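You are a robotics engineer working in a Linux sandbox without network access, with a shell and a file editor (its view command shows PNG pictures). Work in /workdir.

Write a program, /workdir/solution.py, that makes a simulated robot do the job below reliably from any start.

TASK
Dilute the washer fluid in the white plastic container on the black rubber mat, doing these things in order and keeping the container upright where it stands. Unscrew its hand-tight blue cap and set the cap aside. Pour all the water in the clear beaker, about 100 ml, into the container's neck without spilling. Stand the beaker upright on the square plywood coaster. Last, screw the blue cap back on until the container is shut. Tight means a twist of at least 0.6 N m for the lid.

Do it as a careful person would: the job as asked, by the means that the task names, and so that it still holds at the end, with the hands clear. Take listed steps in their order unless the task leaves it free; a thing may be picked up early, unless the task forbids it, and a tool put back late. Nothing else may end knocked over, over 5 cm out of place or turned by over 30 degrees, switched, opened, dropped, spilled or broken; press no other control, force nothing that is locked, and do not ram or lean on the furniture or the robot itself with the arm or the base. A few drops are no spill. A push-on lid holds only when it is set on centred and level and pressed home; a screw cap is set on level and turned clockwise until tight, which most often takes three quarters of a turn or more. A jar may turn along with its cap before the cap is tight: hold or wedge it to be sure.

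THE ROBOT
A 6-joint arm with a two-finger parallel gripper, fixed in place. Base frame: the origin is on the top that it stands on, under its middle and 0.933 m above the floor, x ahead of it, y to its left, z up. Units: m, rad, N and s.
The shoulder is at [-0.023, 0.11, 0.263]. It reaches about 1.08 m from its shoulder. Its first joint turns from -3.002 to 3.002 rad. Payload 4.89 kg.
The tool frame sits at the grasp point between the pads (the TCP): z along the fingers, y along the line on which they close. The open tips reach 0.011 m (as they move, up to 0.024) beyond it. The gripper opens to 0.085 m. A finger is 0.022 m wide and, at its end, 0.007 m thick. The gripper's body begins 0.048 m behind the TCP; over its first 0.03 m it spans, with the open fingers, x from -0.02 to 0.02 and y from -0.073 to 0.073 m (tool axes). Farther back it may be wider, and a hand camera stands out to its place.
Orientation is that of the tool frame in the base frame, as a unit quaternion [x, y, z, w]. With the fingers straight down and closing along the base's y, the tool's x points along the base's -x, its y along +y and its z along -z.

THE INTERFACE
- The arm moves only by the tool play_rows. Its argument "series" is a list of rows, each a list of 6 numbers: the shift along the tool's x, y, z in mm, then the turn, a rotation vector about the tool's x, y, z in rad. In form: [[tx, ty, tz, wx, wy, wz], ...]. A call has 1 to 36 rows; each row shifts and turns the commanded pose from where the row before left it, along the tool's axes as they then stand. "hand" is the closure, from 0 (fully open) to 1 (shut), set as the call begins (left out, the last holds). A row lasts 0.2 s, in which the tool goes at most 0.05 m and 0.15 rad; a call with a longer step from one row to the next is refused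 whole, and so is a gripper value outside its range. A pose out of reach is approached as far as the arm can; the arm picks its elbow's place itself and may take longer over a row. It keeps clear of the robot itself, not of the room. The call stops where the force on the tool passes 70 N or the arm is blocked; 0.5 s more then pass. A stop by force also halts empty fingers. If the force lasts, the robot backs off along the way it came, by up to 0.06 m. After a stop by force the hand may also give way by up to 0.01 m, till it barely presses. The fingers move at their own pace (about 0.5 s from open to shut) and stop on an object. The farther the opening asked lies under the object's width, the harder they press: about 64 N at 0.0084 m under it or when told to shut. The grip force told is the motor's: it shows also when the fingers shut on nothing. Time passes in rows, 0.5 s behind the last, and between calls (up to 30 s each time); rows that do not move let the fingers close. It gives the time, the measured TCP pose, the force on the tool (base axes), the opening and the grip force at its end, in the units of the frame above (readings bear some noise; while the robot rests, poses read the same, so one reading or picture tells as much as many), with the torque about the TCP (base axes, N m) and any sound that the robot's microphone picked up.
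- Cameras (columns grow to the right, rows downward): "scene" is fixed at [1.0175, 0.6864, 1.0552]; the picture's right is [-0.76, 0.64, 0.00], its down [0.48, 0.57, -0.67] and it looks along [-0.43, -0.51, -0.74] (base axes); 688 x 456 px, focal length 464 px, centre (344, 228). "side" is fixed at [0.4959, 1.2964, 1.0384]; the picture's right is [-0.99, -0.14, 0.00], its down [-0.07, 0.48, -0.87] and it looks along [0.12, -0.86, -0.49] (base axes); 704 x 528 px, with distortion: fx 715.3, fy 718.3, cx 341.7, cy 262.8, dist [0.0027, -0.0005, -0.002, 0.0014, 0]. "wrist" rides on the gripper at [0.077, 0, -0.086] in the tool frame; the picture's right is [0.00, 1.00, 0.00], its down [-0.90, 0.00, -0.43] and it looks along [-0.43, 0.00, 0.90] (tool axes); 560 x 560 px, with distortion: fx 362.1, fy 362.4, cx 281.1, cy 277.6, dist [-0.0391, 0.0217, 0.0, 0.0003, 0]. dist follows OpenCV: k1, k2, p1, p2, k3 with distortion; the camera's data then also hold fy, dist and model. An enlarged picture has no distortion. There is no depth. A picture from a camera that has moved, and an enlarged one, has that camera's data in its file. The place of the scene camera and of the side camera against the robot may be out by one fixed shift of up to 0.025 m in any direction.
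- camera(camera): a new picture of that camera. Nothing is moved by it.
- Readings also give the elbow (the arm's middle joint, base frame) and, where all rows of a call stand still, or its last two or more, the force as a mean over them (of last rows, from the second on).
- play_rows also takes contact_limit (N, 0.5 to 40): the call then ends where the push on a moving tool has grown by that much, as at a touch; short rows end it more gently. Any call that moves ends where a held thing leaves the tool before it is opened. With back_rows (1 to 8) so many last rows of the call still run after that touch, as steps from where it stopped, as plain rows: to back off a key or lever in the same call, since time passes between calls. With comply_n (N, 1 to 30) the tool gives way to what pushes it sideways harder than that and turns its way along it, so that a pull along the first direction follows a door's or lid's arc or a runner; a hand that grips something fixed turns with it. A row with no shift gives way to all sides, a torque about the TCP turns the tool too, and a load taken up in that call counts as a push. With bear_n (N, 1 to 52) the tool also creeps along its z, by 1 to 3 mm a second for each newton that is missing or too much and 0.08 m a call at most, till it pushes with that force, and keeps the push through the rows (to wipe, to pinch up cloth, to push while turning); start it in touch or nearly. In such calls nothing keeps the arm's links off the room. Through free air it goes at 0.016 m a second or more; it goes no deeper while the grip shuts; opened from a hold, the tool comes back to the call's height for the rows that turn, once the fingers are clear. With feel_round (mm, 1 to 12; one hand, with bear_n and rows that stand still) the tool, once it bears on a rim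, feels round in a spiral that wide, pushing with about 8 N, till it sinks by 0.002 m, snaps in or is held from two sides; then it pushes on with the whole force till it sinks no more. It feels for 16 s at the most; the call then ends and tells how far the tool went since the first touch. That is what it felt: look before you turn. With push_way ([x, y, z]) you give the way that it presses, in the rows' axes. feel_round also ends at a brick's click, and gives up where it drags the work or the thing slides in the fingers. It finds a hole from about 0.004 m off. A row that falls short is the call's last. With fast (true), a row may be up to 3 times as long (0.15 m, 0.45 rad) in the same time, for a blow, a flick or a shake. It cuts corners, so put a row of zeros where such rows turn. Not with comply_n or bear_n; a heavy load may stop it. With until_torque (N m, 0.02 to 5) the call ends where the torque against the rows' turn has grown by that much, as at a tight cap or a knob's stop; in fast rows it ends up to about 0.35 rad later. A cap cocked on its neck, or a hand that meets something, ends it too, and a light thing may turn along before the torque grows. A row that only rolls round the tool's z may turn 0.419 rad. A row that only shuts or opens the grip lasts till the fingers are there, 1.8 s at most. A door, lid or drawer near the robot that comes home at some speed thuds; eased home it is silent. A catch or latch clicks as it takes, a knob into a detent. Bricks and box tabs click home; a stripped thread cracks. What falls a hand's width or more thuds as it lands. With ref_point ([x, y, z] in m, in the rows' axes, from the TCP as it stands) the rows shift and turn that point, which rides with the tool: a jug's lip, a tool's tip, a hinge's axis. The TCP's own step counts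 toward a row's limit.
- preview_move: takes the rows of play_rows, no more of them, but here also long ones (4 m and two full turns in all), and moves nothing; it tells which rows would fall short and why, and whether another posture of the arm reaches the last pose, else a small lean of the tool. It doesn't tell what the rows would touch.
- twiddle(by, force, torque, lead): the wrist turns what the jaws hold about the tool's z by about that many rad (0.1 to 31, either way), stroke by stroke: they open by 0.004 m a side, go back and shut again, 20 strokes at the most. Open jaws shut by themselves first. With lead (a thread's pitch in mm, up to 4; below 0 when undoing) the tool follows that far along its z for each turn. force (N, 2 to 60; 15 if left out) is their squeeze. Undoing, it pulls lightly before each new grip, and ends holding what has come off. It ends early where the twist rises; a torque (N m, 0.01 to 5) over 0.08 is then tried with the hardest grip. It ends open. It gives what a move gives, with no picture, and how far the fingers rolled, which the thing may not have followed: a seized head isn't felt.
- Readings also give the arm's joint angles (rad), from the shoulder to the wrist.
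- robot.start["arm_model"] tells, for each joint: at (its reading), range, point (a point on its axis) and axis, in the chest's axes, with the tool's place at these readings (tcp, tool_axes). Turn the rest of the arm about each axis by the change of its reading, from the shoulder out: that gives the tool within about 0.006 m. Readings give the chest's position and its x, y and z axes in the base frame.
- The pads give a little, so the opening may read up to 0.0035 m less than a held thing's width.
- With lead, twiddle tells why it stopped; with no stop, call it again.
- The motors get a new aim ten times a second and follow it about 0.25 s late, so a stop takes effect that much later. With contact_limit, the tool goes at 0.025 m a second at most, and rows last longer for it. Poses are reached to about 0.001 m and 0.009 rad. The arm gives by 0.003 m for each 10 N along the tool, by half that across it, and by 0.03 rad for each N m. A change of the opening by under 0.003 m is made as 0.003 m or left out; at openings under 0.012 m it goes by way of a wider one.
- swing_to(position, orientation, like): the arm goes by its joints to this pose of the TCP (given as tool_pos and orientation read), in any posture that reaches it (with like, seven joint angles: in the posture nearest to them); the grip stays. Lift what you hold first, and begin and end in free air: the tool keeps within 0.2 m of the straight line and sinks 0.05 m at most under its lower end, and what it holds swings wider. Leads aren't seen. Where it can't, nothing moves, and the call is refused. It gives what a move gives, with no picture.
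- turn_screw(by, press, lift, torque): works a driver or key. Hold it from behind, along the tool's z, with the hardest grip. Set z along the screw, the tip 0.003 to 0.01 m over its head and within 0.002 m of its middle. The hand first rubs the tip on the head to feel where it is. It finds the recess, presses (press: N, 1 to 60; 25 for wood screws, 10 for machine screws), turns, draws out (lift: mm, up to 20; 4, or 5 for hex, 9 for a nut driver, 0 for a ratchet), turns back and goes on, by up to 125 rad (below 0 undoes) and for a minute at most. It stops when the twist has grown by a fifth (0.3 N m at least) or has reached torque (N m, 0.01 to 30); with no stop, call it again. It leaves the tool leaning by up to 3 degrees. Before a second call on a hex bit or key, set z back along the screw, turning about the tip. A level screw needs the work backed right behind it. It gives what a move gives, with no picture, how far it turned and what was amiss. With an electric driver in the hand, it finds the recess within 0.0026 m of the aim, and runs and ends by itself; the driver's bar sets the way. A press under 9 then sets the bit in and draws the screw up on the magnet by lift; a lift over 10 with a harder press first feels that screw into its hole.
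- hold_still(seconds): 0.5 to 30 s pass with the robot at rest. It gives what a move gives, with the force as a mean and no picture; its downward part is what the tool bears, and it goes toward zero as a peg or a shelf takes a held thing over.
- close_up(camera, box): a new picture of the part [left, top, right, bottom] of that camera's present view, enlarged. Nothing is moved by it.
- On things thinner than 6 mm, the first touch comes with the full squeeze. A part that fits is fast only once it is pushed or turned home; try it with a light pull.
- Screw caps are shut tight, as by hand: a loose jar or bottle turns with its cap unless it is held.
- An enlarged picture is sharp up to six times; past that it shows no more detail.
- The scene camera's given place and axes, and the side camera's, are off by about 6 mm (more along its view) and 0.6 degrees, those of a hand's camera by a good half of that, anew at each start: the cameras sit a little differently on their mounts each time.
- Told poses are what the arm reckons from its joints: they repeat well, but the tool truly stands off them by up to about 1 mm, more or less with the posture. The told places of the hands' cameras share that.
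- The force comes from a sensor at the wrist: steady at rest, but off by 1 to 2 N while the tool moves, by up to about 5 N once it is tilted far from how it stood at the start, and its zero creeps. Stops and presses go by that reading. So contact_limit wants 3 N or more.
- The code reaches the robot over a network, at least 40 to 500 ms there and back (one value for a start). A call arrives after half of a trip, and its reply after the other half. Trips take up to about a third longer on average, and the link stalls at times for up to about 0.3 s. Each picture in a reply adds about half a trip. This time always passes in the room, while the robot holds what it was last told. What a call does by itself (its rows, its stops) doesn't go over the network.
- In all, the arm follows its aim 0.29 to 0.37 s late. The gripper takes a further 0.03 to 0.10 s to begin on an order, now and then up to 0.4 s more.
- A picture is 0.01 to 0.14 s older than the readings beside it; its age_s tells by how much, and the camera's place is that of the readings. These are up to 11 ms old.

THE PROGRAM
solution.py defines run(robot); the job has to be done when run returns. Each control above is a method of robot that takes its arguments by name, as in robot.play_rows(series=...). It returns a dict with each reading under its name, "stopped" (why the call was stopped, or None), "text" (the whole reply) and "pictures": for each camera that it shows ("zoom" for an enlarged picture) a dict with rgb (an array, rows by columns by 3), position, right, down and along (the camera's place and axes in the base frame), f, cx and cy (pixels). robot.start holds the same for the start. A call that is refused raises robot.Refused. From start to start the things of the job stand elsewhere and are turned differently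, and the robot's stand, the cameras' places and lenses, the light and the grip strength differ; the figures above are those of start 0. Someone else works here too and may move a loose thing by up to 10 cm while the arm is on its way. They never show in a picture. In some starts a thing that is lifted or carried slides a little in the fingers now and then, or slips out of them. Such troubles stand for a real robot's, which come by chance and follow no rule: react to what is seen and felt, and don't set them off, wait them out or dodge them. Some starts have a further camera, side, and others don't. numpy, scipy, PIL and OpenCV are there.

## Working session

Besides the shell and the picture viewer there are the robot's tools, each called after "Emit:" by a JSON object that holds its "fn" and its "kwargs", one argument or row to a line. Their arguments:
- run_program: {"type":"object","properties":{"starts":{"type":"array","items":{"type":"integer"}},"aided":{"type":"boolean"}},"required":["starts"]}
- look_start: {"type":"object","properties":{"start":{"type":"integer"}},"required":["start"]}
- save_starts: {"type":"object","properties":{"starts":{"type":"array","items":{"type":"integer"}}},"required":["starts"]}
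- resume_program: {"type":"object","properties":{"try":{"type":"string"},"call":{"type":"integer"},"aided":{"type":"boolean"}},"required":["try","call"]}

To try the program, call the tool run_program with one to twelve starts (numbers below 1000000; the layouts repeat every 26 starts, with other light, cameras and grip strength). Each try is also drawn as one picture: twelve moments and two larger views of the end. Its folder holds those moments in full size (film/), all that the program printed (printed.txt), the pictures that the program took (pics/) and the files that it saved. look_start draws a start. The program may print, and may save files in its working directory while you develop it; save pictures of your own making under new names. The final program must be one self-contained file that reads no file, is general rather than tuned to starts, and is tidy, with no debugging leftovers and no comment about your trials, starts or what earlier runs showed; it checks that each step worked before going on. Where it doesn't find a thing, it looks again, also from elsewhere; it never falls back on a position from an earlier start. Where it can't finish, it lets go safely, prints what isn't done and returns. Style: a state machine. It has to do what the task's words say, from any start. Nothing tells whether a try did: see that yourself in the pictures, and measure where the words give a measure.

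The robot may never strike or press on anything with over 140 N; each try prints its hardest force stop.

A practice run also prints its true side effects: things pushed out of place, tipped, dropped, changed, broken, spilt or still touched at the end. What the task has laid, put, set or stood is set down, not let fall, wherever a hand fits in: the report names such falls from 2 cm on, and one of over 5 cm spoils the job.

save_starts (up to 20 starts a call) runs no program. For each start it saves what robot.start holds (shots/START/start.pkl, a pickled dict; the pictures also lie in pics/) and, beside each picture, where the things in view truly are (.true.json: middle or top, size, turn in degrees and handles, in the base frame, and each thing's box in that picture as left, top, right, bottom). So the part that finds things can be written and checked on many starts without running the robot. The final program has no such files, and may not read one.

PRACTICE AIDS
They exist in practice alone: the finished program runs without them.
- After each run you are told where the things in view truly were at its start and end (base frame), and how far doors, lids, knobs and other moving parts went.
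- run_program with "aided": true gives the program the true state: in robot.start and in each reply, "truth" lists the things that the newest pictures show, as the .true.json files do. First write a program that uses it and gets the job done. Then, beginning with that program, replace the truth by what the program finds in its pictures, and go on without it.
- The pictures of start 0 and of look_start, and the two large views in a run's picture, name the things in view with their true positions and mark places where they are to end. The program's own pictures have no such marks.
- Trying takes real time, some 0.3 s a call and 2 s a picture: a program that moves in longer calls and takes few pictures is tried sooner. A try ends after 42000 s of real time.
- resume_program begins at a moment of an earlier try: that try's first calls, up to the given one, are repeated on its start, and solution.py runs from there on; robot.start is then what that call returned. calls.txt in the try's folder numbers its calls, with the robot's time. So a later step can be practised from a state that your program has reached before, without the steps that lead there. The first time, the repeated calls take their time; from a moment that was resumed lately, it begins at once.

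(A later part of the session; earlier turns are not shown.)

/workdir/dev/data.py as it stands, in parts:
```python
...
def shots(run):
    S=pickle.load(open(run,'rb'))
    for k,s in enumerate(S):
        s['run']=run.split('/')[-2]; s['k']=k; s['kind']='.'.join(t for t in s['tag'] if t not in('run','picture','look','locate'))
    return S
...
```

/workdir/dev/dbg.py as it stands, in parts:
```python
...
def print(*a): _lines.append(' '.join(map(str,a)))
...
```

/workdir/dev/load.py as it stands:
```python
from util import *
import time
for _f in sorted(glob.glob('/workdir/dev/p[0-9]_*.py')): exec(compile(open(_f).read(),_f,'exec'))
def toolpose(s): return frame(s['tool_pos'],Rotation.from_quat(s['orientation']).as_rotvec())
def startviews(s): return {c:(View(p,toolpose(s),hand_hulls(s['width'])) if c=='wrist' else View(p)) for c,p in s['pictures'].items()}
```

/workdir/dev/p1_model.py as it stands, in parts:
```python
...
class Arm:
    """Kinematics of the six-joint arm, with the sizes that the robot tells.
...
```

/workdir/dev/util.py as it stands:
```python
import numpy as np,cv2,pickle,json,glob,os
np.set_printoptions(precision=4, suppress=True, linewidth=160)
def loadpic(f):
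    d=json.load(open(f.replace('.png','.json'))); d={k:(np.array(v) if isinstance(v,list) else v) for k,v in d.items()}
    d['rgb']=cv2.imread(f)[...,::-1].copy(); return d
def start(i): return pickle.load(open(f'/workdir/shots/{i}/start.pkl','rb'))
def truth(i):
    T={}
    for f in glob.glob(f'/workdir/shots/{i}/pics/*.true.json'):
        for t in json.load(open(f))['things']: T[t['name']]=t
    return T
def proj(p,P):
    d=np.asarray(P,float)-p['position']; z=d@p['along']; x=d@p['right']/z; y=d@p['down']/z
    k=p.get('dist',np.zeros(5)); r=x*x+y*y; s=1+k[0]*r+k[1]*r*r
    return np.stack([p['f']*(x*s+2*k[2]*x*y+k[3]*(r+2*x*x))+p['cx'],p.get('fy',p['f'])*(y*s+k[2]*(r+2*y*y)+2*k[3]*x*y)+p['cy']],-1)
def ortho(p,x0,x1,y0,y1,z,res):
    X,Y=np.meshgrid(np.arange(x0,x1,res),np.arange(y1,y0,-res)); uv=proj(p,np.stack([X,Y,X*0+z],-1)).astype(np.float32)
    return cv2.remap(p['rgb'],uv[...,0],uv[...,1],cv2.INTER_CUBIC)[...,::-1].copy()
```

```bash
cd /workdir; for s in 18 20 21; do echo == $s; grep -v "^  #" runs/024_start$s/log.txt | cut -c1-150; done
```

```text
== 18
SURVEY
    @ MAT Mat(middle=array([ 0.5107, -0.5722,  0.016 ]), back=np.float64(4.709506299162784)) 2.2s
CALIBRATE
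    @ CAP n=1 0.74 err [3.  0.7] yaw 26 0.3s
    @ MAT Mat(middle=array([ 0.5228, -0.5811,  0.016 ]), back=np.float64(4.708132697512676)) 0.6s
    @ MOUNT (7, np.float64(0.4098333346199817), np.float64(0.17766511084917078)) (array([-0.7, -1.4,  5.5,  0.4, -4.7, -5.5]), 'err [ 1.6 -1.1] yaw 26
    @ MAT Mat(middle=array([ 0.5272, -0.5762,  0.016 ]), back=np.float64(4.710393161074272)) 0.6s
FIND_THINGS
    @ BEAKER n=3 1.09 err [2.9 0.7] yaw 0 5.9s
    @ COASTER n=3 1.36 err [ 1.8 -2.7] yaw -178 5.1s
    @ BEAKER n=1 0.56 err [1.1 1. ] yaw -2 1.5s
    @ COASTER n=1 0.99 err [ 1.9 -1.6] yaw 180 1.3s
UNSCREW
    @ CAP n=1 0.79 err [ 1.4 -0.8] yaw 26 0.2s
SET_CAP_ASIDE
    @ TOUCH 1.0 0.0s
    @ CAP n=1 0.78 err [ 1.4 -1.8] yaw -3 0.1s
TAKE_BEAKER
    @ BEAKER n=1 0.55 err [1.5 1.3] yaw 3 1.2s
    @ BEAKER n=2 0.89 err [1.4 1.2] yaw 1 2.7s
    @ PLAN pitch 50 spout 32 side 32 fall 0.010 az 170 0.4s
    @ BEAKER n=1 0.59 err [ 0.3 -0.2] yaw 8 1.2s
    @ INHAND 0.77 x [-1.   1.5  1.6  0.8] err [ 2.4 -0.5 -0.7] tilt 1/1 0.7s
POUR
    @ NECK n=1 0.78 err [ 1.2 -0.6] yaw 26 0.1s
    @ INHAND 0.68 x [-1.9 -0.6  1.7 -0.2] err [ 3.4  1.1 -0.7] tilt 0/1 0.8s
    @ PLAN pitch 49 spout 32 side 32 fall 0.010 az 170 0.1s
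    @ INHAND 0.66 x [-2.4 -1.   0.2  0. ] err [3.4 0.9 0.6] tilt 47/47 0.8s
    @ WEIGHT [ 0.22 -0.66  1.37] 1.0s
STAND_BEAKER
    @ COASTER n=1 0.84 err [ 2.2 -2.4] yaw 180 0.8s
    @ INHAND 0.69 x [1.6 1.  1.9 3. ] err [-0.7 -0.1 -1.2] tilt 1/1 0.9s
    @ COASTER n=1 0.67 err [ 1.6 -2.3] yaw 180 0.6s
    @ INHAND 0.73 x [0.9 1.2 1.7 1.5] err [ 0.7  0.1 -1.3] tilt 1/1 0.8s
    @ TOUCH 1.3 0.0s
CHECK_BEAKER
    @ BEAKER n=1 0.54 err [0.1 0.4] yaw -20 1.3s
    @ COASTER n=1 0.93 err [ 0.5 -0.9] yaw -179 0.9s
FETCH_CAP
    @ CAP n=1 0.72 err [ 1.  -1.5] yaw -3 0.2s
    @ CAP n=1 0.79 err [ 1.2 -1.8] yaw -3 0.2s
SET_CAP_ON
    @ NECK n=1 0.67 err [ 2.1 -1.3] yaw 26 0.1s
    @ CAPSLIDE 0.71 [-0.8  0.   0.5] true [ 2.2  0.  -0. ] 0.1s
    @ TOUCH 15.2 0.0s
SCREW_DOWN
    @ CAP n=1 0.72 err [ 0.6 -1. ] yaw -4 0.2s
    @ SCREWED 4.37 0.4s
TIGHTEN
    JUG TURNED 154.0 153.0
The job is done.
== 20
SURVEY
    @ MAT Mat(middle=array([ 0.7772, -0.0404,  0.016 ]), back=np.float64(5.497202488438374)) 2.1s
CALIBRATE
    @ CAP n=1 0.72 err [ 2.6 -2.1] yaw -137 0.3s
    @ MAT Mat(middle=array([ 0.7769, -0.034 ,  0.016 ]), back=np.float64(5.500477940997797)) 0.6s
    @ MOUNT (6, np.float64(0.39776340196508886), np.float64(0.1661038917182924)) (array([-4.6, -0.4,  2.2, -0.8,  3.4, -3.3]), 'err [-1.4 -0.3] yaw -1
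    @ MAT Mat(middle=array([ 0.7749, -0.035 ,  0.016 ]), back=np.float64(5.497164066130362)) 0.6s
FIND_THINGS
    @ BEAKER n=3 0.48 err [-2.4  2.4] yaw -16 3.8s
    @ COASTER n=3 1.71 err [-1.6  0.7] yaw -89 3.2s
    @ BEAKER n=1 0.49 err [-2.2  1.1] yaw 1 1.3s
    @ COASTER n=1 0.97 err [-1.4  1. ] yaw -90 1.3s
UNSCREW
    @ CAP n=1 0.76 err [-1.3 -0.5] yaw -137 0.2s
SET_CAP_ASIDE
    @ TOUCH 0.5 0.0s
    @ CAP n=1 0.76 err [-1.   0.4] yaw -103 0.1s
TAKE_BEAKER
    @ BEAKER n=1 0.47 err [-2.   1.1] yaw 0 1.0s
    @ BEAKER n=2 0.71 err [-2.2  1.5] yaw 1 2.1s
    @ PLAN pitch 40 spout -28 side -28 fall 0.011 az 280 0.2s
    @ BEAKER n=1 0.47 err [-1.9  0.5] yaw 102 1.0s
    @ INHAND 0.70 x [-3.4 -0.9  1.8 -3.3] err [ 5.4 -0.3 -0.9] tilt 0/1 0.6s
POUR
    @ NECK n=1 0.76 err [-2.   0.3] yaw -137 0.1s
    @ INHAND 0.66 x [-2.8 -0.6  1.9 -2.3] err [ 4.9  0.3 -1.4] tilt 0/1 0.7s
    @ PLAN pitch 40 spout -28 side -28 fall 0.011 az 280 0.1s
    @ INHAND 0.63 x [-4.  -0.2  1.6 -3.3] err [ 6.3 -0.7 -0.2] tilt 47/47 0.7s
    @ WEIGHT [0.29 0.55 1.05] 0.9s
STAND_BEAKER
    @ COASTER n=1 0.85 err [-1.7  0.9] yaw -91 0.7s
    @ INHAND 0.58 x [-4.7 -1.9  3.1 -5. ] err [ 3.6  0.1 -0.7] tilt 1/4 0.7s
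    @ COASTER n=1 0.53 err [-0.8  0.4] yaw -89 0.7s
    @ INHAND 0.52 x [-7.1 -1.5  3.4 -5.5] err [ 3.5 -0.  -1.5] tilt 1/3 0.7s
    @ TOUCH 3.5 0.0s
CHECK_BEAKER
    @ BEAKER n=1 0.50 err [-2.9  1.8] yaw 21 1.1s
    @ COASTER n=1 0.90 err [-2.8 -0.3] yaw -90 0.9s
FETCH_CAP
    @ CAP n=1 0.67 err [-1.5  0.8] yaw -103 0.2s
    @ CAP n=1 0.71 err [-1.2  0.7] yaw -103 0.1s
SET_CAP_ON
    @ NECK n=1 0.62 err [-1.9 -0.9] yaw -137 0.2s
    @ CAPSLIDE 0.58 [ 0.   0.  -1.3] true [0.5 0.3 0.4] 0.0s
    @ TOUCH 15.2 0.0s
SCREW_DOWN
    @ CAP n=1 0.77 err [-1.2 -0. ] yaw 178 0.2s
    @ SCREWED 4.37 0.4s
TIGHTEN
The job is done.
== 21
SURVEY
    @ MAT Mat(middle=array([0.7756, 0.027 , 0.016 ]), back=np.float64(5.516294536060684)) 2.1s
CALIBRATE
    @ CAP n=1 0.63 err [-0.4  3.5] yaw -45 0.3s
    @ MAT Mat(middle=array([0.7759, 0.035 , 0.016 ]), back=np.float64(5.500004497801276)) 0.6s
    @ MOUNT (5, np.float64(0.5241231784030564), np.float64(0.16670140796189425)) (array([-2.2,  1.7, -7.4,  1.2, -2.2,  4. ]), 'err [ 0.7 -0.1] yaw -4
    @ MAT Mat(middle=array([0.7776, 0.0352, 0.016 ]), back=np.float64(5.500966156436382)) 0.6s
FIND_THINGS
    @ BEAKER n=3 0.20 None 2.9s
    @ COASTER n=3 1.50 err [0.6 0.4] yaw 89 2.6s
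    @ BEAKER n=3 0.22 None 2.8s
    @ BEAKER n=3 0.73 err [-0.1  2.9] yaw 2 4.6s
    @ BEAKER n=1 0.59 err [1.1 2.2] yaw -2 0.8s
    @ COASTER n=1 0.99 err [0.8 0.3] yaw 90 1.0s
UNSCREW
    @ CAP n=1 0.85 err [ 1.  -0.2] yaw -45 0.2s
SET_CAP_ASIDE
    @ TOUCH 0.1 0.0s
    @ CAP n=1 0.82 err [1.4 0.3] yaw -12 0.1s
TAKE_BEAKER
    @ BEAKER n=1 0.56 err [1.2 2. ] yaw -0 1.0s
    @ BEAKER n=2 0.88 err [1.1 1.9] yaw -2 1.7s
    @ PLAN pitch 70 spout -3 side -3 fall 0.011 az 200 0.3s
    @ BEAKER n=1 0.51 err [1.  3.2] yaw 48 1.8s
    @ INHAND 0.71 x [-1.   2.  -1.3  1.2] err [ 2.4 -1.4 -1.1] tilt 1/1 0.7s
POUR
    @ NECK n=1 0.77 err [0.6 0.5] yaw -45 0.2s
    @ INHAND 0.76 x [-1.4  1.4 -0.8  0.2] err [ 4.2 -1.2 -2. ] tilt 1/1 0.7s
    @ PLAN pitch 69 spout -3 side -3 fall 0.011 az 210 0.1s
    @ INHAND 0.79 x [-1.4  1.2 -2.2  0.2] err [ 4.6 -1.2  0.2] tilt 47/47 0.7s
    @ WEIGHT [0.07 0.02 0.92] 0.9s
STAND_BEAKER
    @ COASTER n=1 0.95 err [0.7 0.4] yaw 90 0.8s
    @ INHAND 0.68 x [ 3.   1.  -1.2  4.8] err [ 2.8 -2.  -1.4] tilt 0/0 0.8s
    @ COASTER n=1 0.89 err [-1.6 -1. ] yaw 91 0.6s
    @ INHAND 0.70 x [ 2.5 -0.4 -0.4  3.5] err [ 4.  -0.  -2.5] tilt 1/0 0.8s
    @ TOUCH 2.9 0.0s
CHECK_BEAKER
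    @ BEAKER n=1 0.50 err [-1.1 -0. ] yaw -50 1.1s
    @ COASTER n=1 0.94 err [0.7 0.3] yaw 91 0.7s
FETCH_CAP
    @ CAP n=1 0.74 err [1.4 0.5] yaw -12 0.2s
    @ CAP n=1 0.82 err [1.5 0.1] yaw -12 0.2s
SET_CAP_ON
    @ NECK n=1 0.63 err [ 0.6 -0.2] yaw -45 0.2s
    @ CAPSLIDE 0.39 [0.3 0.  1.5] true [ 1.5 -0.4  0.4] 0.0s
    @ TOUCH 15.9 0.0s
SCREW_DOWN
    @ CAP n=1 0.77 err [0.8 0.1] yaw 18 0.2s
    @ SCREWED 4.35 0.4s
TIGHTEN
The job is done.
```

```bash
cd /workdir; ls runs/024_start22; for s in 18 20 21; do echo == $s; sed -n '/^SET_CAP_ON/,$p' runs/024_start$s/log.txt | cut -c1-330; done
```

```text
calls.txt
film
film.png
log.pkl
log.txt
pics
printed.txt
shots.pkl
solution.py
== 18
SET_CAP_ON
  #133 play_rows t=306 [0.4371, -0.4663, 0.3643] F [1.1, 0.9, -1.4] M [-0.12, 0.21, 0.03] w 0.0469 g 68.5 
    @ NECK n=1 0.67 err [ 2.1 -1.3] yaw 26 0.1s
  #136 play_rows t=309 [0.3285, -0.5024, 0.3588] F [0.5, 0.5, -1.3] M [-0.04, 0.08, 0.03] w 0.0469 g 68.6 
    @ CAPSLIDE 0.71 [-0.8  0.   0.5] true [ 2.2  0.  -0. ] 0.1s
  #140 play_rows{'contact_limit': 4} t=316 [0.3285, -0.5025, 0.3242] F [1.0, -0.4, 0.0] M [0.06, 0.14, 0.0] w 0.0469 g 68.3 stopped in row 16: the force on the tool changed by as much as was asked; the commanded pose now lies on the row's line, as far along as the tool got
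  #141 play_rows t=317 [0.3286, -0.5025, 0.3241] F [0.9, 0.3, 4.2] M [0.02, 0.2, -0.01] w 0.0469 g 68.2 
    @ TOUCH 15.2 0.0s
  #143 play_rows{'bear_n': 10, 'feel_round': 5} t=322 [0.3278, -0.5032, 0.3088] F [0.0, 0.1, -0.3] M [-0.05, 0.09, -0.02] w 0.0469 g 68.6 mean force: [-0.55, -0.29, 4.51] | the tool went since the first touch: [-0.0007, -0.0006, -0.0153] | stopped in row 3: it sank and bears again, or is held from two sides; the commanded pose i
  #144 play_rows{'hand': 0.224} t=323 [0.3278, -0.5033, 0.3088] F [0.5, 0.0, -0.5] M [0.01, 0.07, 0.01] w 0.0668 g 0.0 mean force: [0.36, 0.17, -0.43]
  #145 play_rows t=325 [0.3277, -0.5035, 0.359] F [0.6, 0.2, -0.9] M [0.0, 0.08, 0.01] w 0.0668 g 0.0 
SCREW_DOWN
  #146 play_rows t=327 [0.3277, -0.5034, 0.3586] F [0.3, 0.5, -1.4] M [-0.08, 0.06, -0.01] w 0.0668 g 0.1 
    @ CAP n=1 0.72 err [ 0.6 -1. ] yaw -4 0.2s
  #149 play_rows{'contact_limit': 6} t=332 [0.3277, -0.5034, 0.309] F [0.0, 0.2, -1.1] M [-0.03, 0.04, 0.01] w 0.0668 g 0.0 
  #151 play_rows{'hand': 1.0} t=335 [0.3272, -0.5037, 0.3095] F [0.4, 0.2, 1.7] M [0.05, 0.12, 0.03] w 0.0476 g 69.3 mean force: [-0.03, 0.03, 0.91]
  #152 play_rows{'bear_n': 8, 'until_torque': 0.3} t=339 [0.3257, -0.5038, 0.3088] F [-7.1, 2.3, 9.3] M [0.08, 0.1, 0.07] w 0.0476 g 69.7 
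  #153 play_rows{'bear_n': 8, 'until_torque': 0.3} t=344 [0.3246, -0.5029, 0.3085] F [-5.8, 5.0, 7.5] M [-0.11, 0.17, 0.06] w 0.0476 g 69.7 
  #154 play_rows{'bear_n': 8, 'until_torque': 0.3} t=348 [0.3247, -0.5011, 0.3078] F [-1.9, 6.0, 7.7] M [-0.04, 0.0, 0.07] w 0.0476 g 69.5 
  #155 play_rows{'bear_n': 8, 'until_torque': 0.3} t=352 [0.3253, -0.5002, 0.3077] F [1.1, 4.8, 9.4] M [0.07, 0.03, 0.06] w 0.0476 g 69.4 
  #156 play_rows{'bear_n': 2} t=354 [0.3253, -0.5002, 0.3077] F [-0.2, -0.1, 2.2] M [0.01, 0.01, 0.05] w 0.0476 g 69.3 mean force: [0.09, 0.3, 2.43]
  #157 play_rows{'hand': 0.224} t=355 [0.3248, -0.5006, 0.307] F [0.4, 0.0, -0.6] M [0.0, 0.04, 0.0] w 0.0661 g 0.1 mean force: [0.39, 0.01, 0.0]
  #158 play_rows t=359 [0.325, -0.5005, 0.3065] F [0.0, 0.2, -0.7] M [-0.02, 0.01, 0.0] w 0.0661 g 0.1 
  #160 play_rows{'hand': 1.0} t=362 [0.3257, -0.5003, 0.3068] F [3.6, -1.2, -0.6] M [-0.11, 0.04, 0.01] w 0.0473 g 69.5 mean force: [2.62, -0.59, -0.43]
  #161 play_rows{'bear_n': 8, 'until_torque': 0.3} t=366 [0.3271, -0.4999, 0.3063] F [4.9, 3.0, 7.6] M [0.06, 0.16, 0.08] w 0.0473 g 69.3 
  #162 play_rows{'bear_n': 8, 'until_torque': 0.3} t=369 [0.3276, -0.5006, 0.306] F [1.4, -0.7, 0.0] M [0.01, 0.08, -0.44] w 0.0473 g 69.6 stopped in row 14: the torque grew by the amount asked; the commanded pose is now the measured one
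  #163 play_rows{'bear_n': 2} t=371 [0.3276, -0.5006, 0.306] F [0.8, 0.1, 2.3] M [0.04, 0.1, -0.43] w 0.0473 g 69.2 mean force: [0.82, 0.22, 2.28]
  #164 play_rows{'hand': 0.224} t=372 [0.3278, -0.5007, 0.305] F [0.6, -0.1, -0.7] M [0.0, 0.1, 0.04] w 0.0661 g 0.0 mean force: [0.54, 0.07, 0.0]
  #165 play_rows t=374 [0.3279, -0.5006, 0.3048] F [0.6, -0.2, -0.1] M [0.02, 0.1, 0.01] w 0.0661 g 0.1 
    @ SCREWED 4.37 0.4s
TIGHTEN
  #167 play_rows{'hand': 1.0} t=377 [0.3263, -0.5015, 0.3055] F [-3.7, 0.3, 2.2] M [-0.1, 0.08, -0.07] w 0.0473 g 69.7 mean force: [-3.06, -0.19, 1.79]
  #168 play_rows{'bear_n': 22} t=380 [0.3263, -0.5016, 0.3054] F [-5.0, 4.1, 19.8] M [0.13, 0.13, 0.55] w 0.0473 g 69.4 
  #169 play_rows{'bear_n': 22} t=382 [0.3263, -0.5017, 0.3054] F [0.8, 0.0, 20.6] M [0.23, -0.01, 0.65] w 0.0473 g 69.7 
  #170 play_rows{'bear_n': 22} t=384 [0.3263, -0.5017, 0.3054] F [0.4, 1.0, 20.6] M [0.14, 0.0, 0.79] w 0.0473 g 69.6 
  #171 play_rows{'bear_n': 22} t=386 [0.3264, -0.5016, 0.3052] F [-1.0, -3.5, 20.0] M [0.32, 0.13, 0.93] w 0.0473 g 69.7 
    JUG TURNED 154.0 153.0
  #172 play_rows{'bear_n': 22} t=389 [0.3264, -0.5016, 0.3052] F [1.0, 0.0, 22.9] M [0.34, 0.27, 1.06] w 0.0473 g 69.5 
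  #173 play_rows{'bear_n': 2} t=390 [0.3264, -0.5015, 0.3052] F [1.6, -3.7, 0.8] M [0.03, 0.08, 0.93] w 0.0473 g 69.4 mean force: [1.67, -3.62, 2.59]
  #174 play_rows{'hand': 0.224} t=392 [0.3259, -0.5001, 0.3042] F [1.2, -0.7, -1.4] M [0.08, 0.18, -0.01] w 0.0668 g 0.0 mean force: [1.26, -1.26, -0.82]
  #175 play_rows t=394 [0.3265, -0.5005, 0.3539] F [0.6, 0.1, -1.8] M [-0.02, 0.11, 0.02] w 0.0668 g 0.1 
  #176 play_rows{'hand': 0.0} t=395 [0.3265, -0.5005, 0.3539] F [0.7, 0.1, -1.7] M [0.0, 0.12, 0.02] w 0.0851 g 0.1 mean force: [0.54, 0.05, -1.73]
  #177 play_rows{'contact_limit': 10} t=399 [0.3265, -0.4998, 0.429] F [0.4, -0.2, -2.2] M [0.01, 0.07, -0.02] w 0.0851 g 0.0 
  #178 play_rows{'hand': 0.0} t=400 [0.3265, -0.4999, 0.429] F [0.2, -0.2, -2.0] M [0.02, 0.04, -0.02] w 0.0851 g 0.1 mean force: [0.33, -0.09, -2.08]
The job is done.
== 20
SET_CAP_ON
  #130 play_rows t=318 [0.6664, -0.0521, 0.3629] F [-3.0, 1.8, 0.0] M [-0.17, -0.34, -0.21] w 0.0475 g 73.3 
    @ NECK n=1 0.62 err [-1.9 -0.9] yaw -137 0.2s
  #133 play_rows t=323 [0.7518, -0.1345, 0.3594] F [-1.1, 0.9, -0.4] M [-0.11, -0.18, -0.05] w 0.0473 g 71.3 
    @ CAPSLIDE 0.58 [ 0.   0.  -1.3] true [0.5 0.3 0.4] 0.0s
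  #137 play_rows{'contact_limit': 4} t=330 [0.7517, -0.1346, 0.3242] F [-1.3, 0.6, 1.2] M [-0.1, -0.21, -0.02] w 0.0473 g 71.6 stopped in row 16: the force on the tool changed by as much as was asked; the commanded pose now lies on the row's line, as far along as the tool got
  #138 play_rows t=332 [0.7521, -0.1345, 0.3243] F [-1.5, 0.8, 4.1] M [0.02, -0.14, 0.0] w 0.0473 g 71.2 
    @ TOUCH 15.2 0.0s
  #140 play_rows{'bear_n': 10, 'feel_round': 5} t=337 [0.7542, -0.1344, 0.3089] F [-0.8, 0.5, 1.2] M [-0.09, -0.1, -0.05] w 0.0473 g 71.1 mean force: [-1.6, 0.49, 6.38] | the tool went since the first touch: [0.002, 0.0002, -0.0155] | stopped in row 3: it sank and bears again, or is held from two sides; the commanded pose is now
  #141 play_rows{'hand': 0.224} t=339 [0.7542, -0.1345, 0.3088] F [-0.5, 0.6, 0.6] M [-0.07, -0.08, -0.04] w 0.066 g 0.0 mean force: [-0.47, 0.63, 0.6]
  #142 play_rows t=341 [0.7542, -0.1343, 0.3583] F [-0.9, 1.2, -0.6] M [-0.16, -0.15, -0.07] w 0.066 g 0.1 
SCREW_DOWN
  #143 play_rows t=348 [0.7529, -0.1347, 0.3578] F [-0.9, 0.8, -0.1] M [-0.12, -0.16, -0.04] w 0.066 g 0.1 
    @ CAP n=1 0.77 err [-1.2 -0. ] yaw 178 0.2s
  #146 play_rows{'contact_limit': 6} t=353 [0.7528, -0.1348, 0.3086] F [-0.7, 0.4, 0.0] M [-0.03, -0.12, -0.02] w 0.066 g 0.0 
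  #148 play_rows{'hand': 1.0} t=356 [0.7531, -0.134, 0.3091] F [0.0, 3.6, 1.8] M [-0.11, -0.17, -0.04] w 0.0475 g 73.8 mean force: [-0.01, 3.05, 1.08]
  #149 play_rows{'bear_n': 8, 'until_torque': 0.3} t=361 [0.7533, -0.1337, 0.3086] F [-0.5, 4.5, 7.6] M [-0.18, 0.01, 0.01] w 0.0475 g 73.8 
  #150 play_rows{'bear_n': 8, 'until_torque': 0.3} t=365 [0.7539, -0.1335, 0.3083] F [1.3, 0.6, 7.5] M [-0.09, -0.02, 0.02] w 0.0475 g 74.0 
  #151 play_rows{'bear_n': 8, 'until_torque': 0.3} t=370 [0.7542, -0.1337, 0.3078] F [0.9, -0.2, 7.5] M [0.06, -0.03, 0.01] w 0.0475 g 73.5 
  #152 play_rows{'bear_n': 8, 'until_torque': 0.3} t=374 [0.7539, -0.1339, 0.3071] F [0.5, 0.8, 8.0] M [-0.11, -0.03, 0.04] w 0.0475 g 73.2 
  #153 play_rows{'bear_n': 2} t=376 [0.7539, -0.1339, 0.3071] F [-1.5, 1.6, 3.1] M [-0.15, -0.11, 0.03] w 0.0475 g 73.5 mean force: [-1.68, 1.61, 3.06]
  #154 play_rows{'hand': 0.224} t=377 [0.7537, -0.1339, 0.3067] F [-1.0, 1.0, -0.2] M [-0.15, -0.16, -0.04] w 0.0665 g 0.0 mean force: [-1.04, 1.16, 0.51]
  #155 play_rows t=381 [0.7538, -0.1337, 0.3067] F [-0.7, 1.2, -0.3] M [-0.17, -0.09, -0.03] w 0.0665 g 0.0 
  #157 play_rows{'hand': 1.0} t=384 [0.7538, -0.1338, 0.3072] F [-0.7, 1.1, -0.4] M [-0.16, -0.09, -0.04] w 0.0475 g 73.5 mean force: [-0.79, 1.23, -0.2]
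  #158 play_rows{'bear_n': 8, 'until_torque': 0.3} t=388 [0.7537, -0.1339, 0.3067] F [-3.6, -0.3, 8.2] M [-0.14, -0.01, 0.01] w 0.0475 g 73.0 
  #159 play_rows{'bear_n': 8, 'until_torque': 0.3} t=392 [0.7537, -0.1343, 0.3067] F [-1.1, 1.8, 1.2] M [-0.18, -0.15, -0.52] w 0.0475 g 73.8 stopped in row 14: the torque grew by the amount asked; the commanded pose is now the measured one
  #160 play_rows{'bear_n': 2} t=394 [0.7537, -0.1343, 0.3067] F [-0.7, 1.8, 0.8] M [-0.2, -0.13, -0.52] w 0.0475 g 73.2 mean force: [-1.0, 1.76, 1.89]
  #161 play_rows{'hand': 0.224} t=395 [0.7537, -0.1343, 0.3067] F [-0.9, 0.8, 0.0] M [-0.12, -0.12, -0.04] w 0.066 g 0.1 mean force: [-1.06, 1.15, 0.4]
  #162 play_rows t=397 [0.7538, -0.1344, 0.3065] F [-0.7, 1.8, -0.4] M [-0.24, -0.1, -0.03] w 0.066 g 0.1 
    @ SCREWED 4.37 0.4s
TIGHTEN
  #164 play_rows{'hand': 1.0} t=400 [0.7539, -0.1341, 0.307] F [-0.7, 1.9, 2.5] M [-0.22, -0.07, -0.04] w 0.0473 g 72.9 mean force: [-0.91, 1.95, 1.89]
  #165 play_rows{'bear_n': 22} t=402 [0.7539, -0.1341, 0.307] F [-4.0, 2.4, 22.3] M [-0.08, 0.13, 0.58] w 0.0473 g 72.5 
  #166 play_rows{'bear_n': 22} t=405 [0.7538, -0.1339, 0.3071] F [-1.3, 1.3, 24.0] M [-0.41, 0.09, 0.67] w 0.0473 g 73.2 
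  #167 play_rows{'bear_n': 22} t=407 [0.7537, -0.1339, 0.3071] F [0.9, 2.7, 20.9] M [-0.54, 0.22, 0.78] w 0.0475 g 72.9 
  #168 play_rows{'bear_n': 22} t=410 [0.7537, -0.1339, 0.3071] F [-3.0, 1.6, 21.7] M [-0.44, 0.4, 0.91] w 0.0473 g 72.6 
  #169 play_rows{'bear_n': 22} t=412 [0.7536, -0.1339, 0.3071] F [2.0, 3.2, 21.4] M [-0.52, 0.42, 1.04] w 0.0473 g 72.7 
  #170 play_rows{'bear_n': 2} t=414 [0.7536, -0.1339, 0.3072] F [-0.3, 1.1, 2.5] M [-0.73, 0.2, 0.92] w 0.0475 g 72.6 mean force: [-0.55, 1.12, 3.72]
  #171 play_rows{'hand': 0.224} t=415 [0.7534, -0.1342, 0.3068] F [-0.9, 1.0, 0.0] M [-0.12, -0.14, -0.02] w 0.066 g 0.0 mean force: [-0.73, 1.05, 0.65]
  #172 play_rows t=418 [0.7529, -0.1342, 0.3562] F [-1.1, 1.6, -0.6] M [-0.21, -0.16, -0.03] w 0.066 g 0.0 
  #173 play_rows{'hand': 0.0} t=419 [0.7529, -0.1342, 0.3561] F [-1.1, 1.4, -0.3] M [-0.18, -0.17, -0.02] w 0.0848 g 0.2 mean force: [-1.13, 1.54, -0.35]
  #174 play_rows{'contact_limit': 10} t=423 [0.7534, -0.1344, 0.4316] F [-0.7, 0.7, -0.5] M [-0.07, -0.09, -0.04] w 0.0848 g 0.0 
  #175 play_rows{'hand': 0.0} t=424 [0.7534, -0.1344, 0.4316] F [-0.4, 0.8, -0.4] M [-0.09, -0.07, -0.04] w 0.0848 g 0.1 mean force: [-0.61, 0.78, -0.38]
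The job is done.
== 21
SET_CAP_ON
  #152 play_rows t=397 [0.6153, -0.0582, 0.3647] F [-0.6, -0.9, 0.8] M [0.06, -0.1, -0.08] w 0.0472 g 74.3 
    @ NECK n=1 0.63 err [ 0.6 -0.2] yaw -45 0.2s
  #155 play_rows t=402 [0.5307, 0.0177, 0.3595] F [0.4, -0.6, -0.1] M [0.06, 0.06, -0.01] w 0.0472 g 74.4 
    @ CAPSLIDE 0.39 [0.3 0.  1.5] true [ 1.5 -0.4  0.4] 0.0s
  #159 play_rows{'contact_limit': 4} t=409 [0.5309, 0.0176, 0.3249] F [-0.2, -0.7, 0.5] M [0.05, -0.04, 0.0] w 0.0472 g 74.4 stopped in row 16: the force on the tool changed by as much as was asked; the commanded pose now lies on the row's line, as far along as the tool got
  #160 play_rows t=411 [0.531, 0.0176, 0.3249] F [-0.9, -0.4, 4.9] M [0.04, 0.06, -0.01] w 0.0472 g 74.4 
    @ TOUCH 15.9 0.0s
  #162 play_rows{'bear_n': 10, 'feel_round': 5} t=417 [0.5303, 0.0159, 0.3091] F [-1.0, -0.3, 2.6] M [0.04, -0.14, -0.01] w 0.0472 g 74.1 mean force: [-1.02, -0.18, 6.83] | the tool went since the first touch: [-0.0007, -0.0018, -0.0155] | stopped in row 3: it sank and bears again, or is held from two sides; the commanded pose i
  #163 play_rows{'hand': 0.224} t=418 [0.5303, 0.0159, 0.3091] F [-0.2, -0.5, 0.9] M [0.05, -0.03, -0.01] w 0.0661 g 0.2 mean force: [-0.39, -0.47, 0.94]
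  #164 play_rows t=421 [0.5301, 0.0158, 0.3594] F [-1.3, -0.6, 0.1] M [0.07, -0.17, -0.02] w 0.0661 g 0.0 
SCREW_DOWN
  #165 play_rows t=425 [0.5306, 0.0172, 0.359] F [-1.0, -1.8, 0.2] M [0.25, -0.16, -0.03] w 0.0661 g 0.0 
    @ CAP n=1 0.77 err [0.8 0.1] yaw 18 0.2s
  #168 play_rows{'contact_limit': 6} t=430 [0.5303, 0.0175, 0.3094] F [-1.2, 0.1, 0.6] M [-0.04, -0.15, 0.02] w 0.0661 g 0.1 
  #170 play_rows{'hand': 1.0} t=434 [0.5303, 0.0176, 0.3099] F [-2.0, 0.5, 3.1] M [-0.06, -0.2, 0.0] w 0.0475 g 74.7 mean force: [-1.7, 0.19, 2.56]
  #171 play_rows{'bear_n': 8, 'until_torque': 0.3} t=438 [0.5302, 0.0171, 0.3094] F [-2.1, -1.7, 7.6] M [0.21, 0.06, 0.05] w 0.0475 g 75.3 
  #172 play_rows{'bear_n': 8, 'until_torque': 0.3} t=443 [0.5298, 0.0172, 0.309] F [-5.2, -1.5, 9.2] M [0.01, 0.04, 0.07] w 0.0475 g 74.4 
  #173 play_rows{'bear_n': 8, 'until_torque': 0.3} t=447 [0.5294, 0.0174, 0.3085] F [-2.3, -0.3, 8.1] M [0.13, -0.03, 0.06] w 0.0475 g 74.8 
  #174 play_rows{'bear_n': 8, 'until_torque': 0.3} t=451 [0.5293, 0.0175, 0.3082] F [-5.2, 2.2, 8.6] M [0.07, -0.09, 0.05] w 0.0475 g 75.0 
  #175 play_rows{'bear_n': 2} t=453 [0.5292, 0.0175, 0.3082] F [1.2, 1.7, 3.0] M [0.08, -0.14, 0.05] w 0.0475 g 74.6 mean force: [1.2, 1.8, 2.41]
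  #176 play_rows{'hand': 0.224} t=455 [0.5292, 0.0176, 0.3081] F [-0.8, -0.9, 0.9] M [0.11, -0.11, 0.0] w 0.0661 g 0.1 mean force: [-0.95, -0.62, 0.68]
  #177 play_rows t=459 [0.5285, 0.0171, 0.3066] F [-0.1, 0.0, 0.2] M [-0.04, -0.01, 0.0] w 0.0661 g 0.0 
  #179 play_rows{'hand': 1.0} t=462 [0.5286, 0.0176, 0.3072] F [-0.5, 0.1, -0.2] M [-0.04, -0.08, 0.0] w 0.0475 g 74.8 mean force: [-0.15, 0.45, 0.13]
  #180 play_rows{'bear_n': 8, 'until_torque': 0.3} t=467 [0.5291, 0.0185, 0.3064] F [0.7, 2.1, 7.9] M [0.07, 0.0, 0.04] w 0.0475 g 74.8 
  #181 play_rows{'bear_n': 8, 'until_torque': 0.3} t=470 [0.5296, 0.0188, 0.3061] F [-0.3, 0.0, 1.6] M [0.0, -0.07, -0.45] w 0.0475 g 74.3 stopped in row 14: the torque grew by the amount asked; the commanded pose is now the measured one
  #182 play_rows{'bear_n': 2} t=472 [0.5296, 0.0188, 0.3061] F [-0.5, -0.4, 1.5] M [0.05, -0.08, -0.44] w 0.0475 g 74.3 mean force: [-0.47, -0.14, 1.63]
  #183 play_rows{'hand': 0.224} t=474 [0.5296, 0.0188, 0.306] F [-0.5, -0.7, 1.3] M [0.07, -0.07, -0.01] w 0.0661 g 0.2 mean force: [-0.52, -0.47, 1.36]
  #184 play_rows t=476 [0.5296, 0.0189, 0.3059] F [-0.1, 0.0, 0.4] M [-0.04, -0.01, 0.0] w 0.0661 g 0.1 
    @ SCREWED 4.35 0.4s
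TIGHTEN
  #186 play_rows{'hand': 1.0} t=479 [0.5296, 0.0176, 0.3061] F [-1.1, -5.7, 2.4] M [0.2, 0.0, 0.03] w 0.0475 g 74.8 mean force: [-0.86, -4.6, 1.95]
  #187 play_rows{'bear_n': 22} t=482 [0.5296, 0.0175, 0.306] F [-5.8, 0.3, 21.7] M [0.12, 0.1, 0.53] w 0.0475 g 74.8 
  #188 play_rows{'bear_n': 22} t=484 [0.5295, 0.0175, 0.306] F [-1.2, 0.6, 23.5] M [-0.06, -0.01, 0.69] w 0.0475 g 74.0 
  #189 play_rows{'bear_n': 22} t=487 [0.5295, 0.0175, 0.306] F [-0.2, 0.5, 20.9] M [-0.08, 0.06, 0.82] w 0.0475 g 74.7 
  #190 play_rows{'bear_n': 22} t=489 [0.5295, 0.0176, 0.3059] F [-0.8, -4.4, 20.8] M [-0.01, 0.0, 0.95] w 0.0475 g 74.9 
  #191 play_rows{'bear_n': 22} t=492 [0.5296, 0.0176, 0.3059] F [-0.6, 0.4, 21.1] M [-0.08, 0.0, 1.11] w 0.0475 g 74.3 
  #192 play_rows{'bear_n': 2} t=494 [0.5295, 0.0176, 0.3058] F [4.6, -0.3, 1.7] M [-0.24, -0.08, 1.05] w 0.0475 g 74.8 mean force: [3.91, -0.34, 2.54]
  #193 play_rows{'hand': 0.224} t=496 [0.5296, 0.0177, 0.3057] F [-0.6, -0.3, 0.0] M [0.0, -0.07, -0.01] w 0.0664 g 0.1 mean force: [-0.23, -0.23, 0.28]
  #194 play_rows t=498 [0.5276, 0.0181, 0.3546] F [0.1, -1.3, -0.6] M [0.15, 0.02, -0.04] w 0.0664 g 0.1 
  #195 play_rows{'hand': 0.0} t=500 [0.5277, 0.018, 0.3545] F [-0.1, -1.5, -0.6] M [0.18, 0.0, -0.03] w 0.0851 g 0.0 mean force: [-0.07, -1.18, -0.71]
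  #196 play_rows{'contact_limit': 10} t=504 [0.528, 0.0176, 0.4295] F [-0.6, -0.7, 0.0] M [0.09, -0.07, -0.02] w 0.0851 g 0.2 
  #197 play_rows{'hand': 0.0} t=505 [0.528, 0.0175, 0.4294] F [-0.6, -0.7, 0.0] M [0.08, -0.08, -0.02] w 0.0851 g 0.0 mean force: [-0.48, -0.79, 0.0]
The job is done.
```

View /workdir/runs/024_start22/film.png

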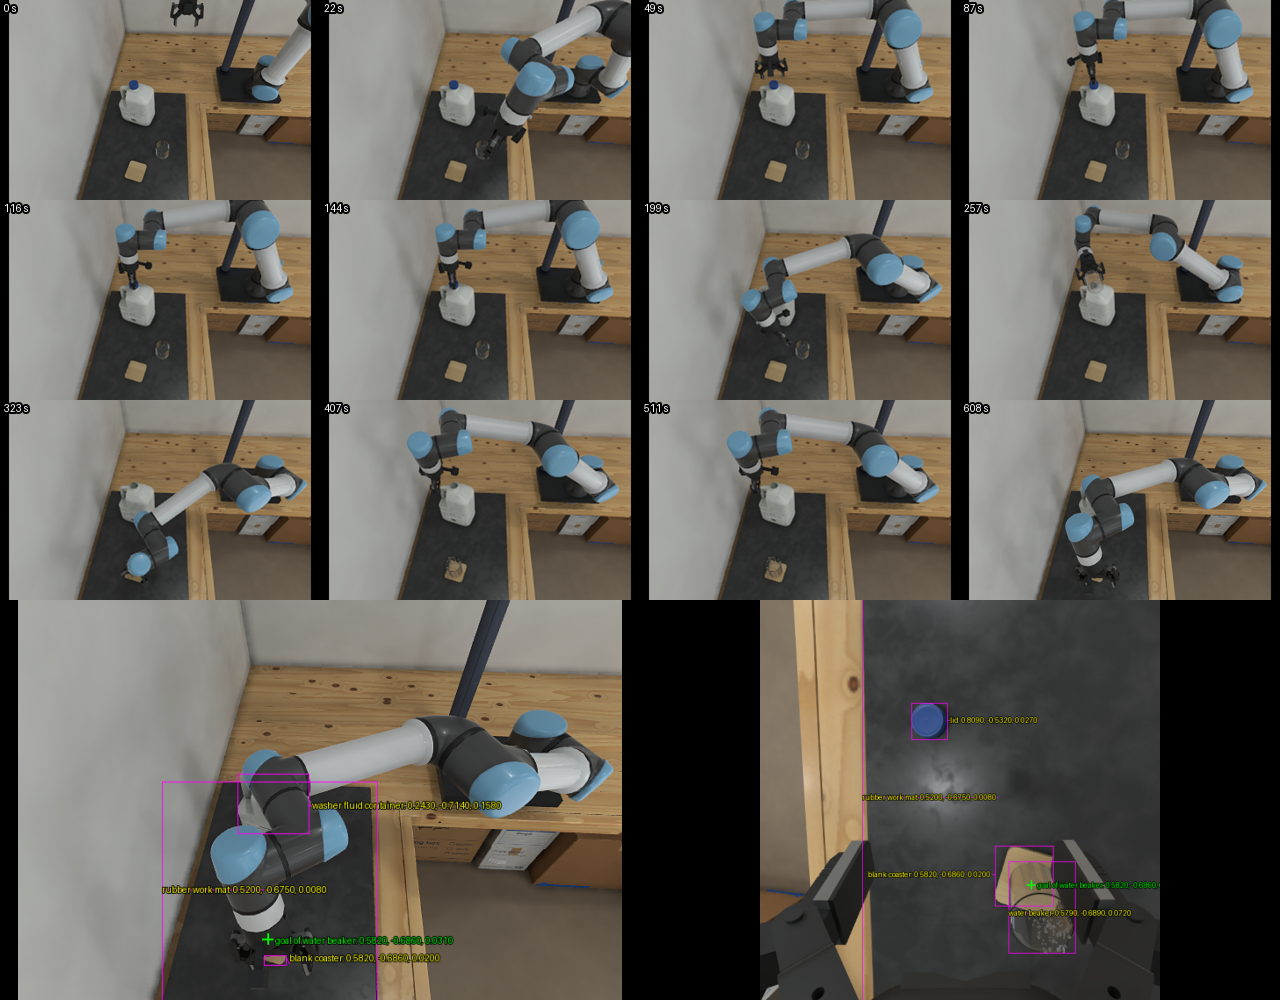

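```bash
cd /workdir/dev; cat data.py mont.py; cat ../runs/024_start22/printed.txt | tail -5; cat > x3.py <<'E'
from load import *
ims=[]
for r in ('024_start22','024_start18','024_start20','024_start21'):
    S=pickle.load(open(f'/workdir/runs/{r}/shots.pkl','rb'))
    s=[x for x in S if 'check_beaker' in x['tag']][0]
    im=cv2.imdecode(s['png'],1)
    p=dict(s['pic']); c=proj({k:np.array(v) for k,v in p.items() if k in('position','right','down','along','f','fy','cx','cy','dist')},s['truth']['water beaker']['centre']).astype(int)
    im=cv2.copyMakeBorder(im,120,120,120,120,0)
    ims.append(cv2.resize(im[c[1]+10:c[1]+230,c[0]+10:c[0]+230],None,fx=2.4,fy=2.4,interpolation=cv2.INTER_CUBIC))
cv2.imwrite('/workdir/work/m.png',np.vstack([np.hstack(ims[:2]),np.hstack(ims[2:])]))
E
python x3.py
```

```text
from load import *
RUNS=[r for r in sorted(glob.glob('/workdir/runs/*/shots.pkl')) if int(r.split('/')[-2][:3])>=19 and int(r.split('/')[-2][:3]) not in (21,22)]
def shots(run):
    S=pickle.load(open(run,'rb'))
    for k,s in enumerate(S):
        s['run']=run.split('/')[-2]; s['k']=k; s['kind']='.'.join(t for t in s['tag'] if t not in('run','picture','look','locate'))
    return S
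def rgb(s): return cv2.imdecode(s['png'],1)
def jobhulls(s):
    j=s['job']; h=hand_hulls(s['reading']['width'])
    if j and j['hold'] is not None: h.append(beaker_balls(j['hold']['beaker'])[:,:3])
    if j and j['held_cap'] is not None: h.append(carry_points(j['held_cap'],cap_rims(0.003)))
    return h
def view(s):
    p=dict(s['pic'],rgb=rgb(s))
    return View(p,toolpose(s['reading']),jobhulls(s)) if s['camera']=='wrist' else View(p)
def sheet(ims,cols,w,out,labels=None):
    o=[]
    for k,im in enumerate(ims):
        im=cv2.resize(np.ascontiguousarray(im),(w,int(w*im.shape[0]/im.shape[1])),interpolation=cv2.INTER_AREA if w<im.shape[1] else cv2.INTER_CUBIC)
        if labels: cv2.putText(im,labels[k],(3,13),0,0.42,(255,255,0),1)
        o.append(im)
    h=max(i.shape[0] for i in o); o=[np.pad(i,((0,h-i.shape[0]),(0,0),(0,0))) for i in o]
    while len(o)%cols: o.append(o[0]*0)
    cv2.imwrite(out,np.vstack([np.hstack(o[r:r+cols]) for r in range(0,len(o),cols)])[...,::-1])
CAL=pickle.load(open('/workdir/dev/cal.pkl','rb')) if os.path.exists('/workdir/dev/cal.pkl') else {}
def cview(s): return view(s).correct(CAL[s['run']][1])
def runmat(S): return Mat(**[x for x in S if x['kind'].startswith('find_')][0]['job']['mat'])
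import sys,cv2,numpy as np,os
out,cols,w=sys.argv[1],int(sys.argv[2]),int(sys.argv[3]); ims=[]
for f in sys.argv[4:]:
    im=cv2.imread(f); im=cv2.resize(im,(w,int(w*im.shape[0]/im.shape[1])),interpolation=cv2.INTER_AREA if w<im.shape[1] else cv2.INTER_CUBIC)
    p=f.split('/'); cv2.putText(im,(p[-3][-8:]+' ' if len(p)>2 else '')+p[-1][:-4],(4,14),0,0.45,(0,255,255),1); ims.append(im)
h=max(i.shape[0] for i in ims); ims=[np.pad(i,((0,h-i.shape[0]),(0,0),(0,0))) for i in ims]
while len(ims)%cols: ims.append(ims[0]*0)
cv2.imwrite(out,np.vstack([np.hstack(ims[r:r+cols]) for r in range(0,len(ims),cols)]))
FETCH_CAP: there is no free way for the arm
FETCH_CAP: there is no free way for the arm
FETCH_CAP: there is no free way for the arm
FETCH_CAP: there is no free way for the arm
Not done: screwing the cap tight.
```

View /workdir/work/m.png

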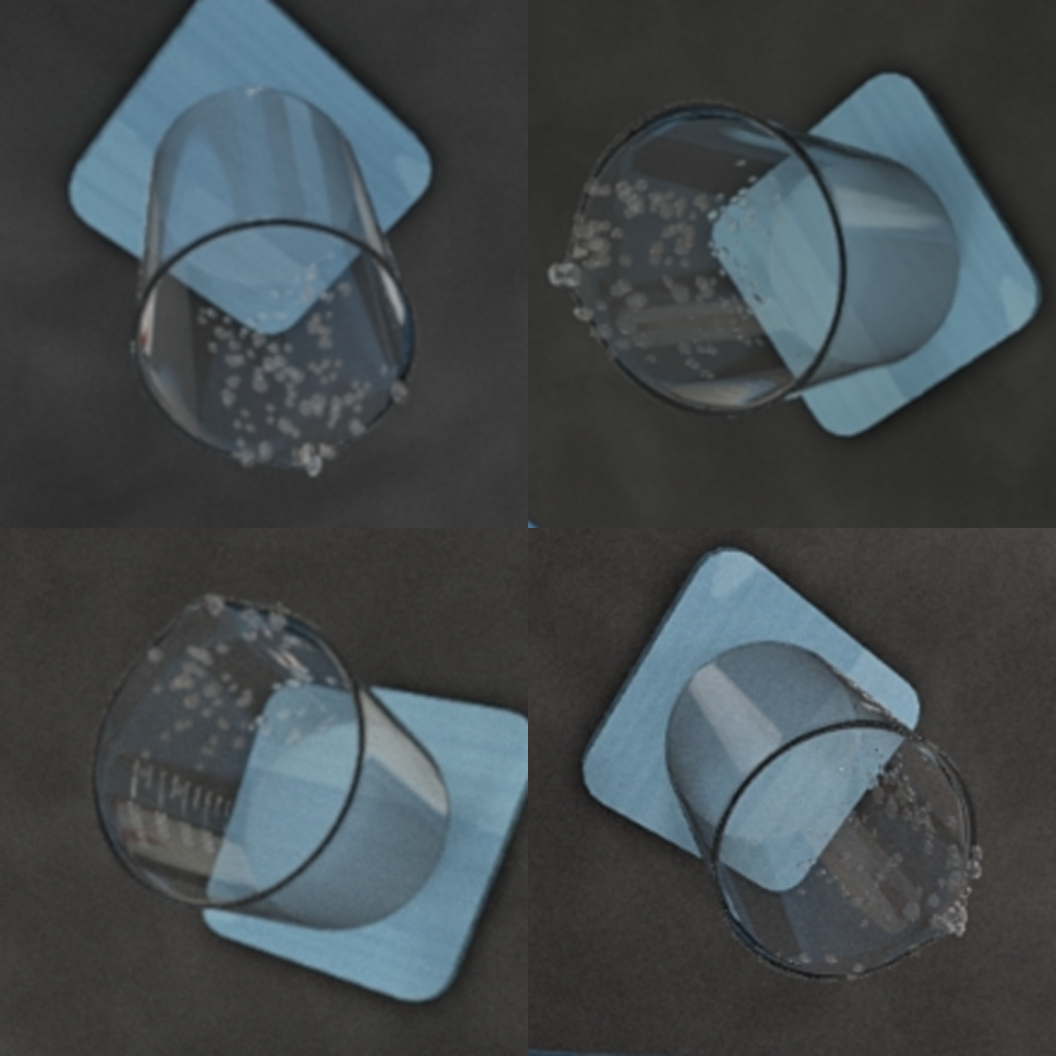

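```bash
cd /workdir/dev; cat > x4.py <<'E'
from load import *
M=pickle.load(open('mats.pkl','rb'))
print(type(M), list(M.items())[:2] if isinstance(M,dict) else M[:2])
for i in range(40):
    T=truth(i); s=start(i); arm=Arm(s)
    m=T['rubber work mat']
    if i==0: print(T)
    g=lambda n:(np.array(T[n]['centre']) if n in T else np.full(3,np.nan))
    print(i,'sh',arm.shoulder[:2].round(3),'mat',m['centre'][:2],m['yaw'],'jug',g('washer fluid container')[:2],'bk',g('water beaker')[:2],'co',g('blank coaster')[:2],'tool',s['tool_pos'])
E
python x4.py
```

```text
<class 'dict'> [(0, (array([ 0.7718, -0.0509,  0.016 ]), np.float64(5.498224991528298))), (1, (array([ 0.5019, -0.5795,  0.016 ]), np.float64(4.709861364668715)))]Traceback (most recent call last):
  File "/workdir/dev/x4.py", line 6, in <module>
    m=T['rubber work mat']
      ~^^^^^^^^^^^^^^^^^^^
KeyError: 'rubber work mat'
```

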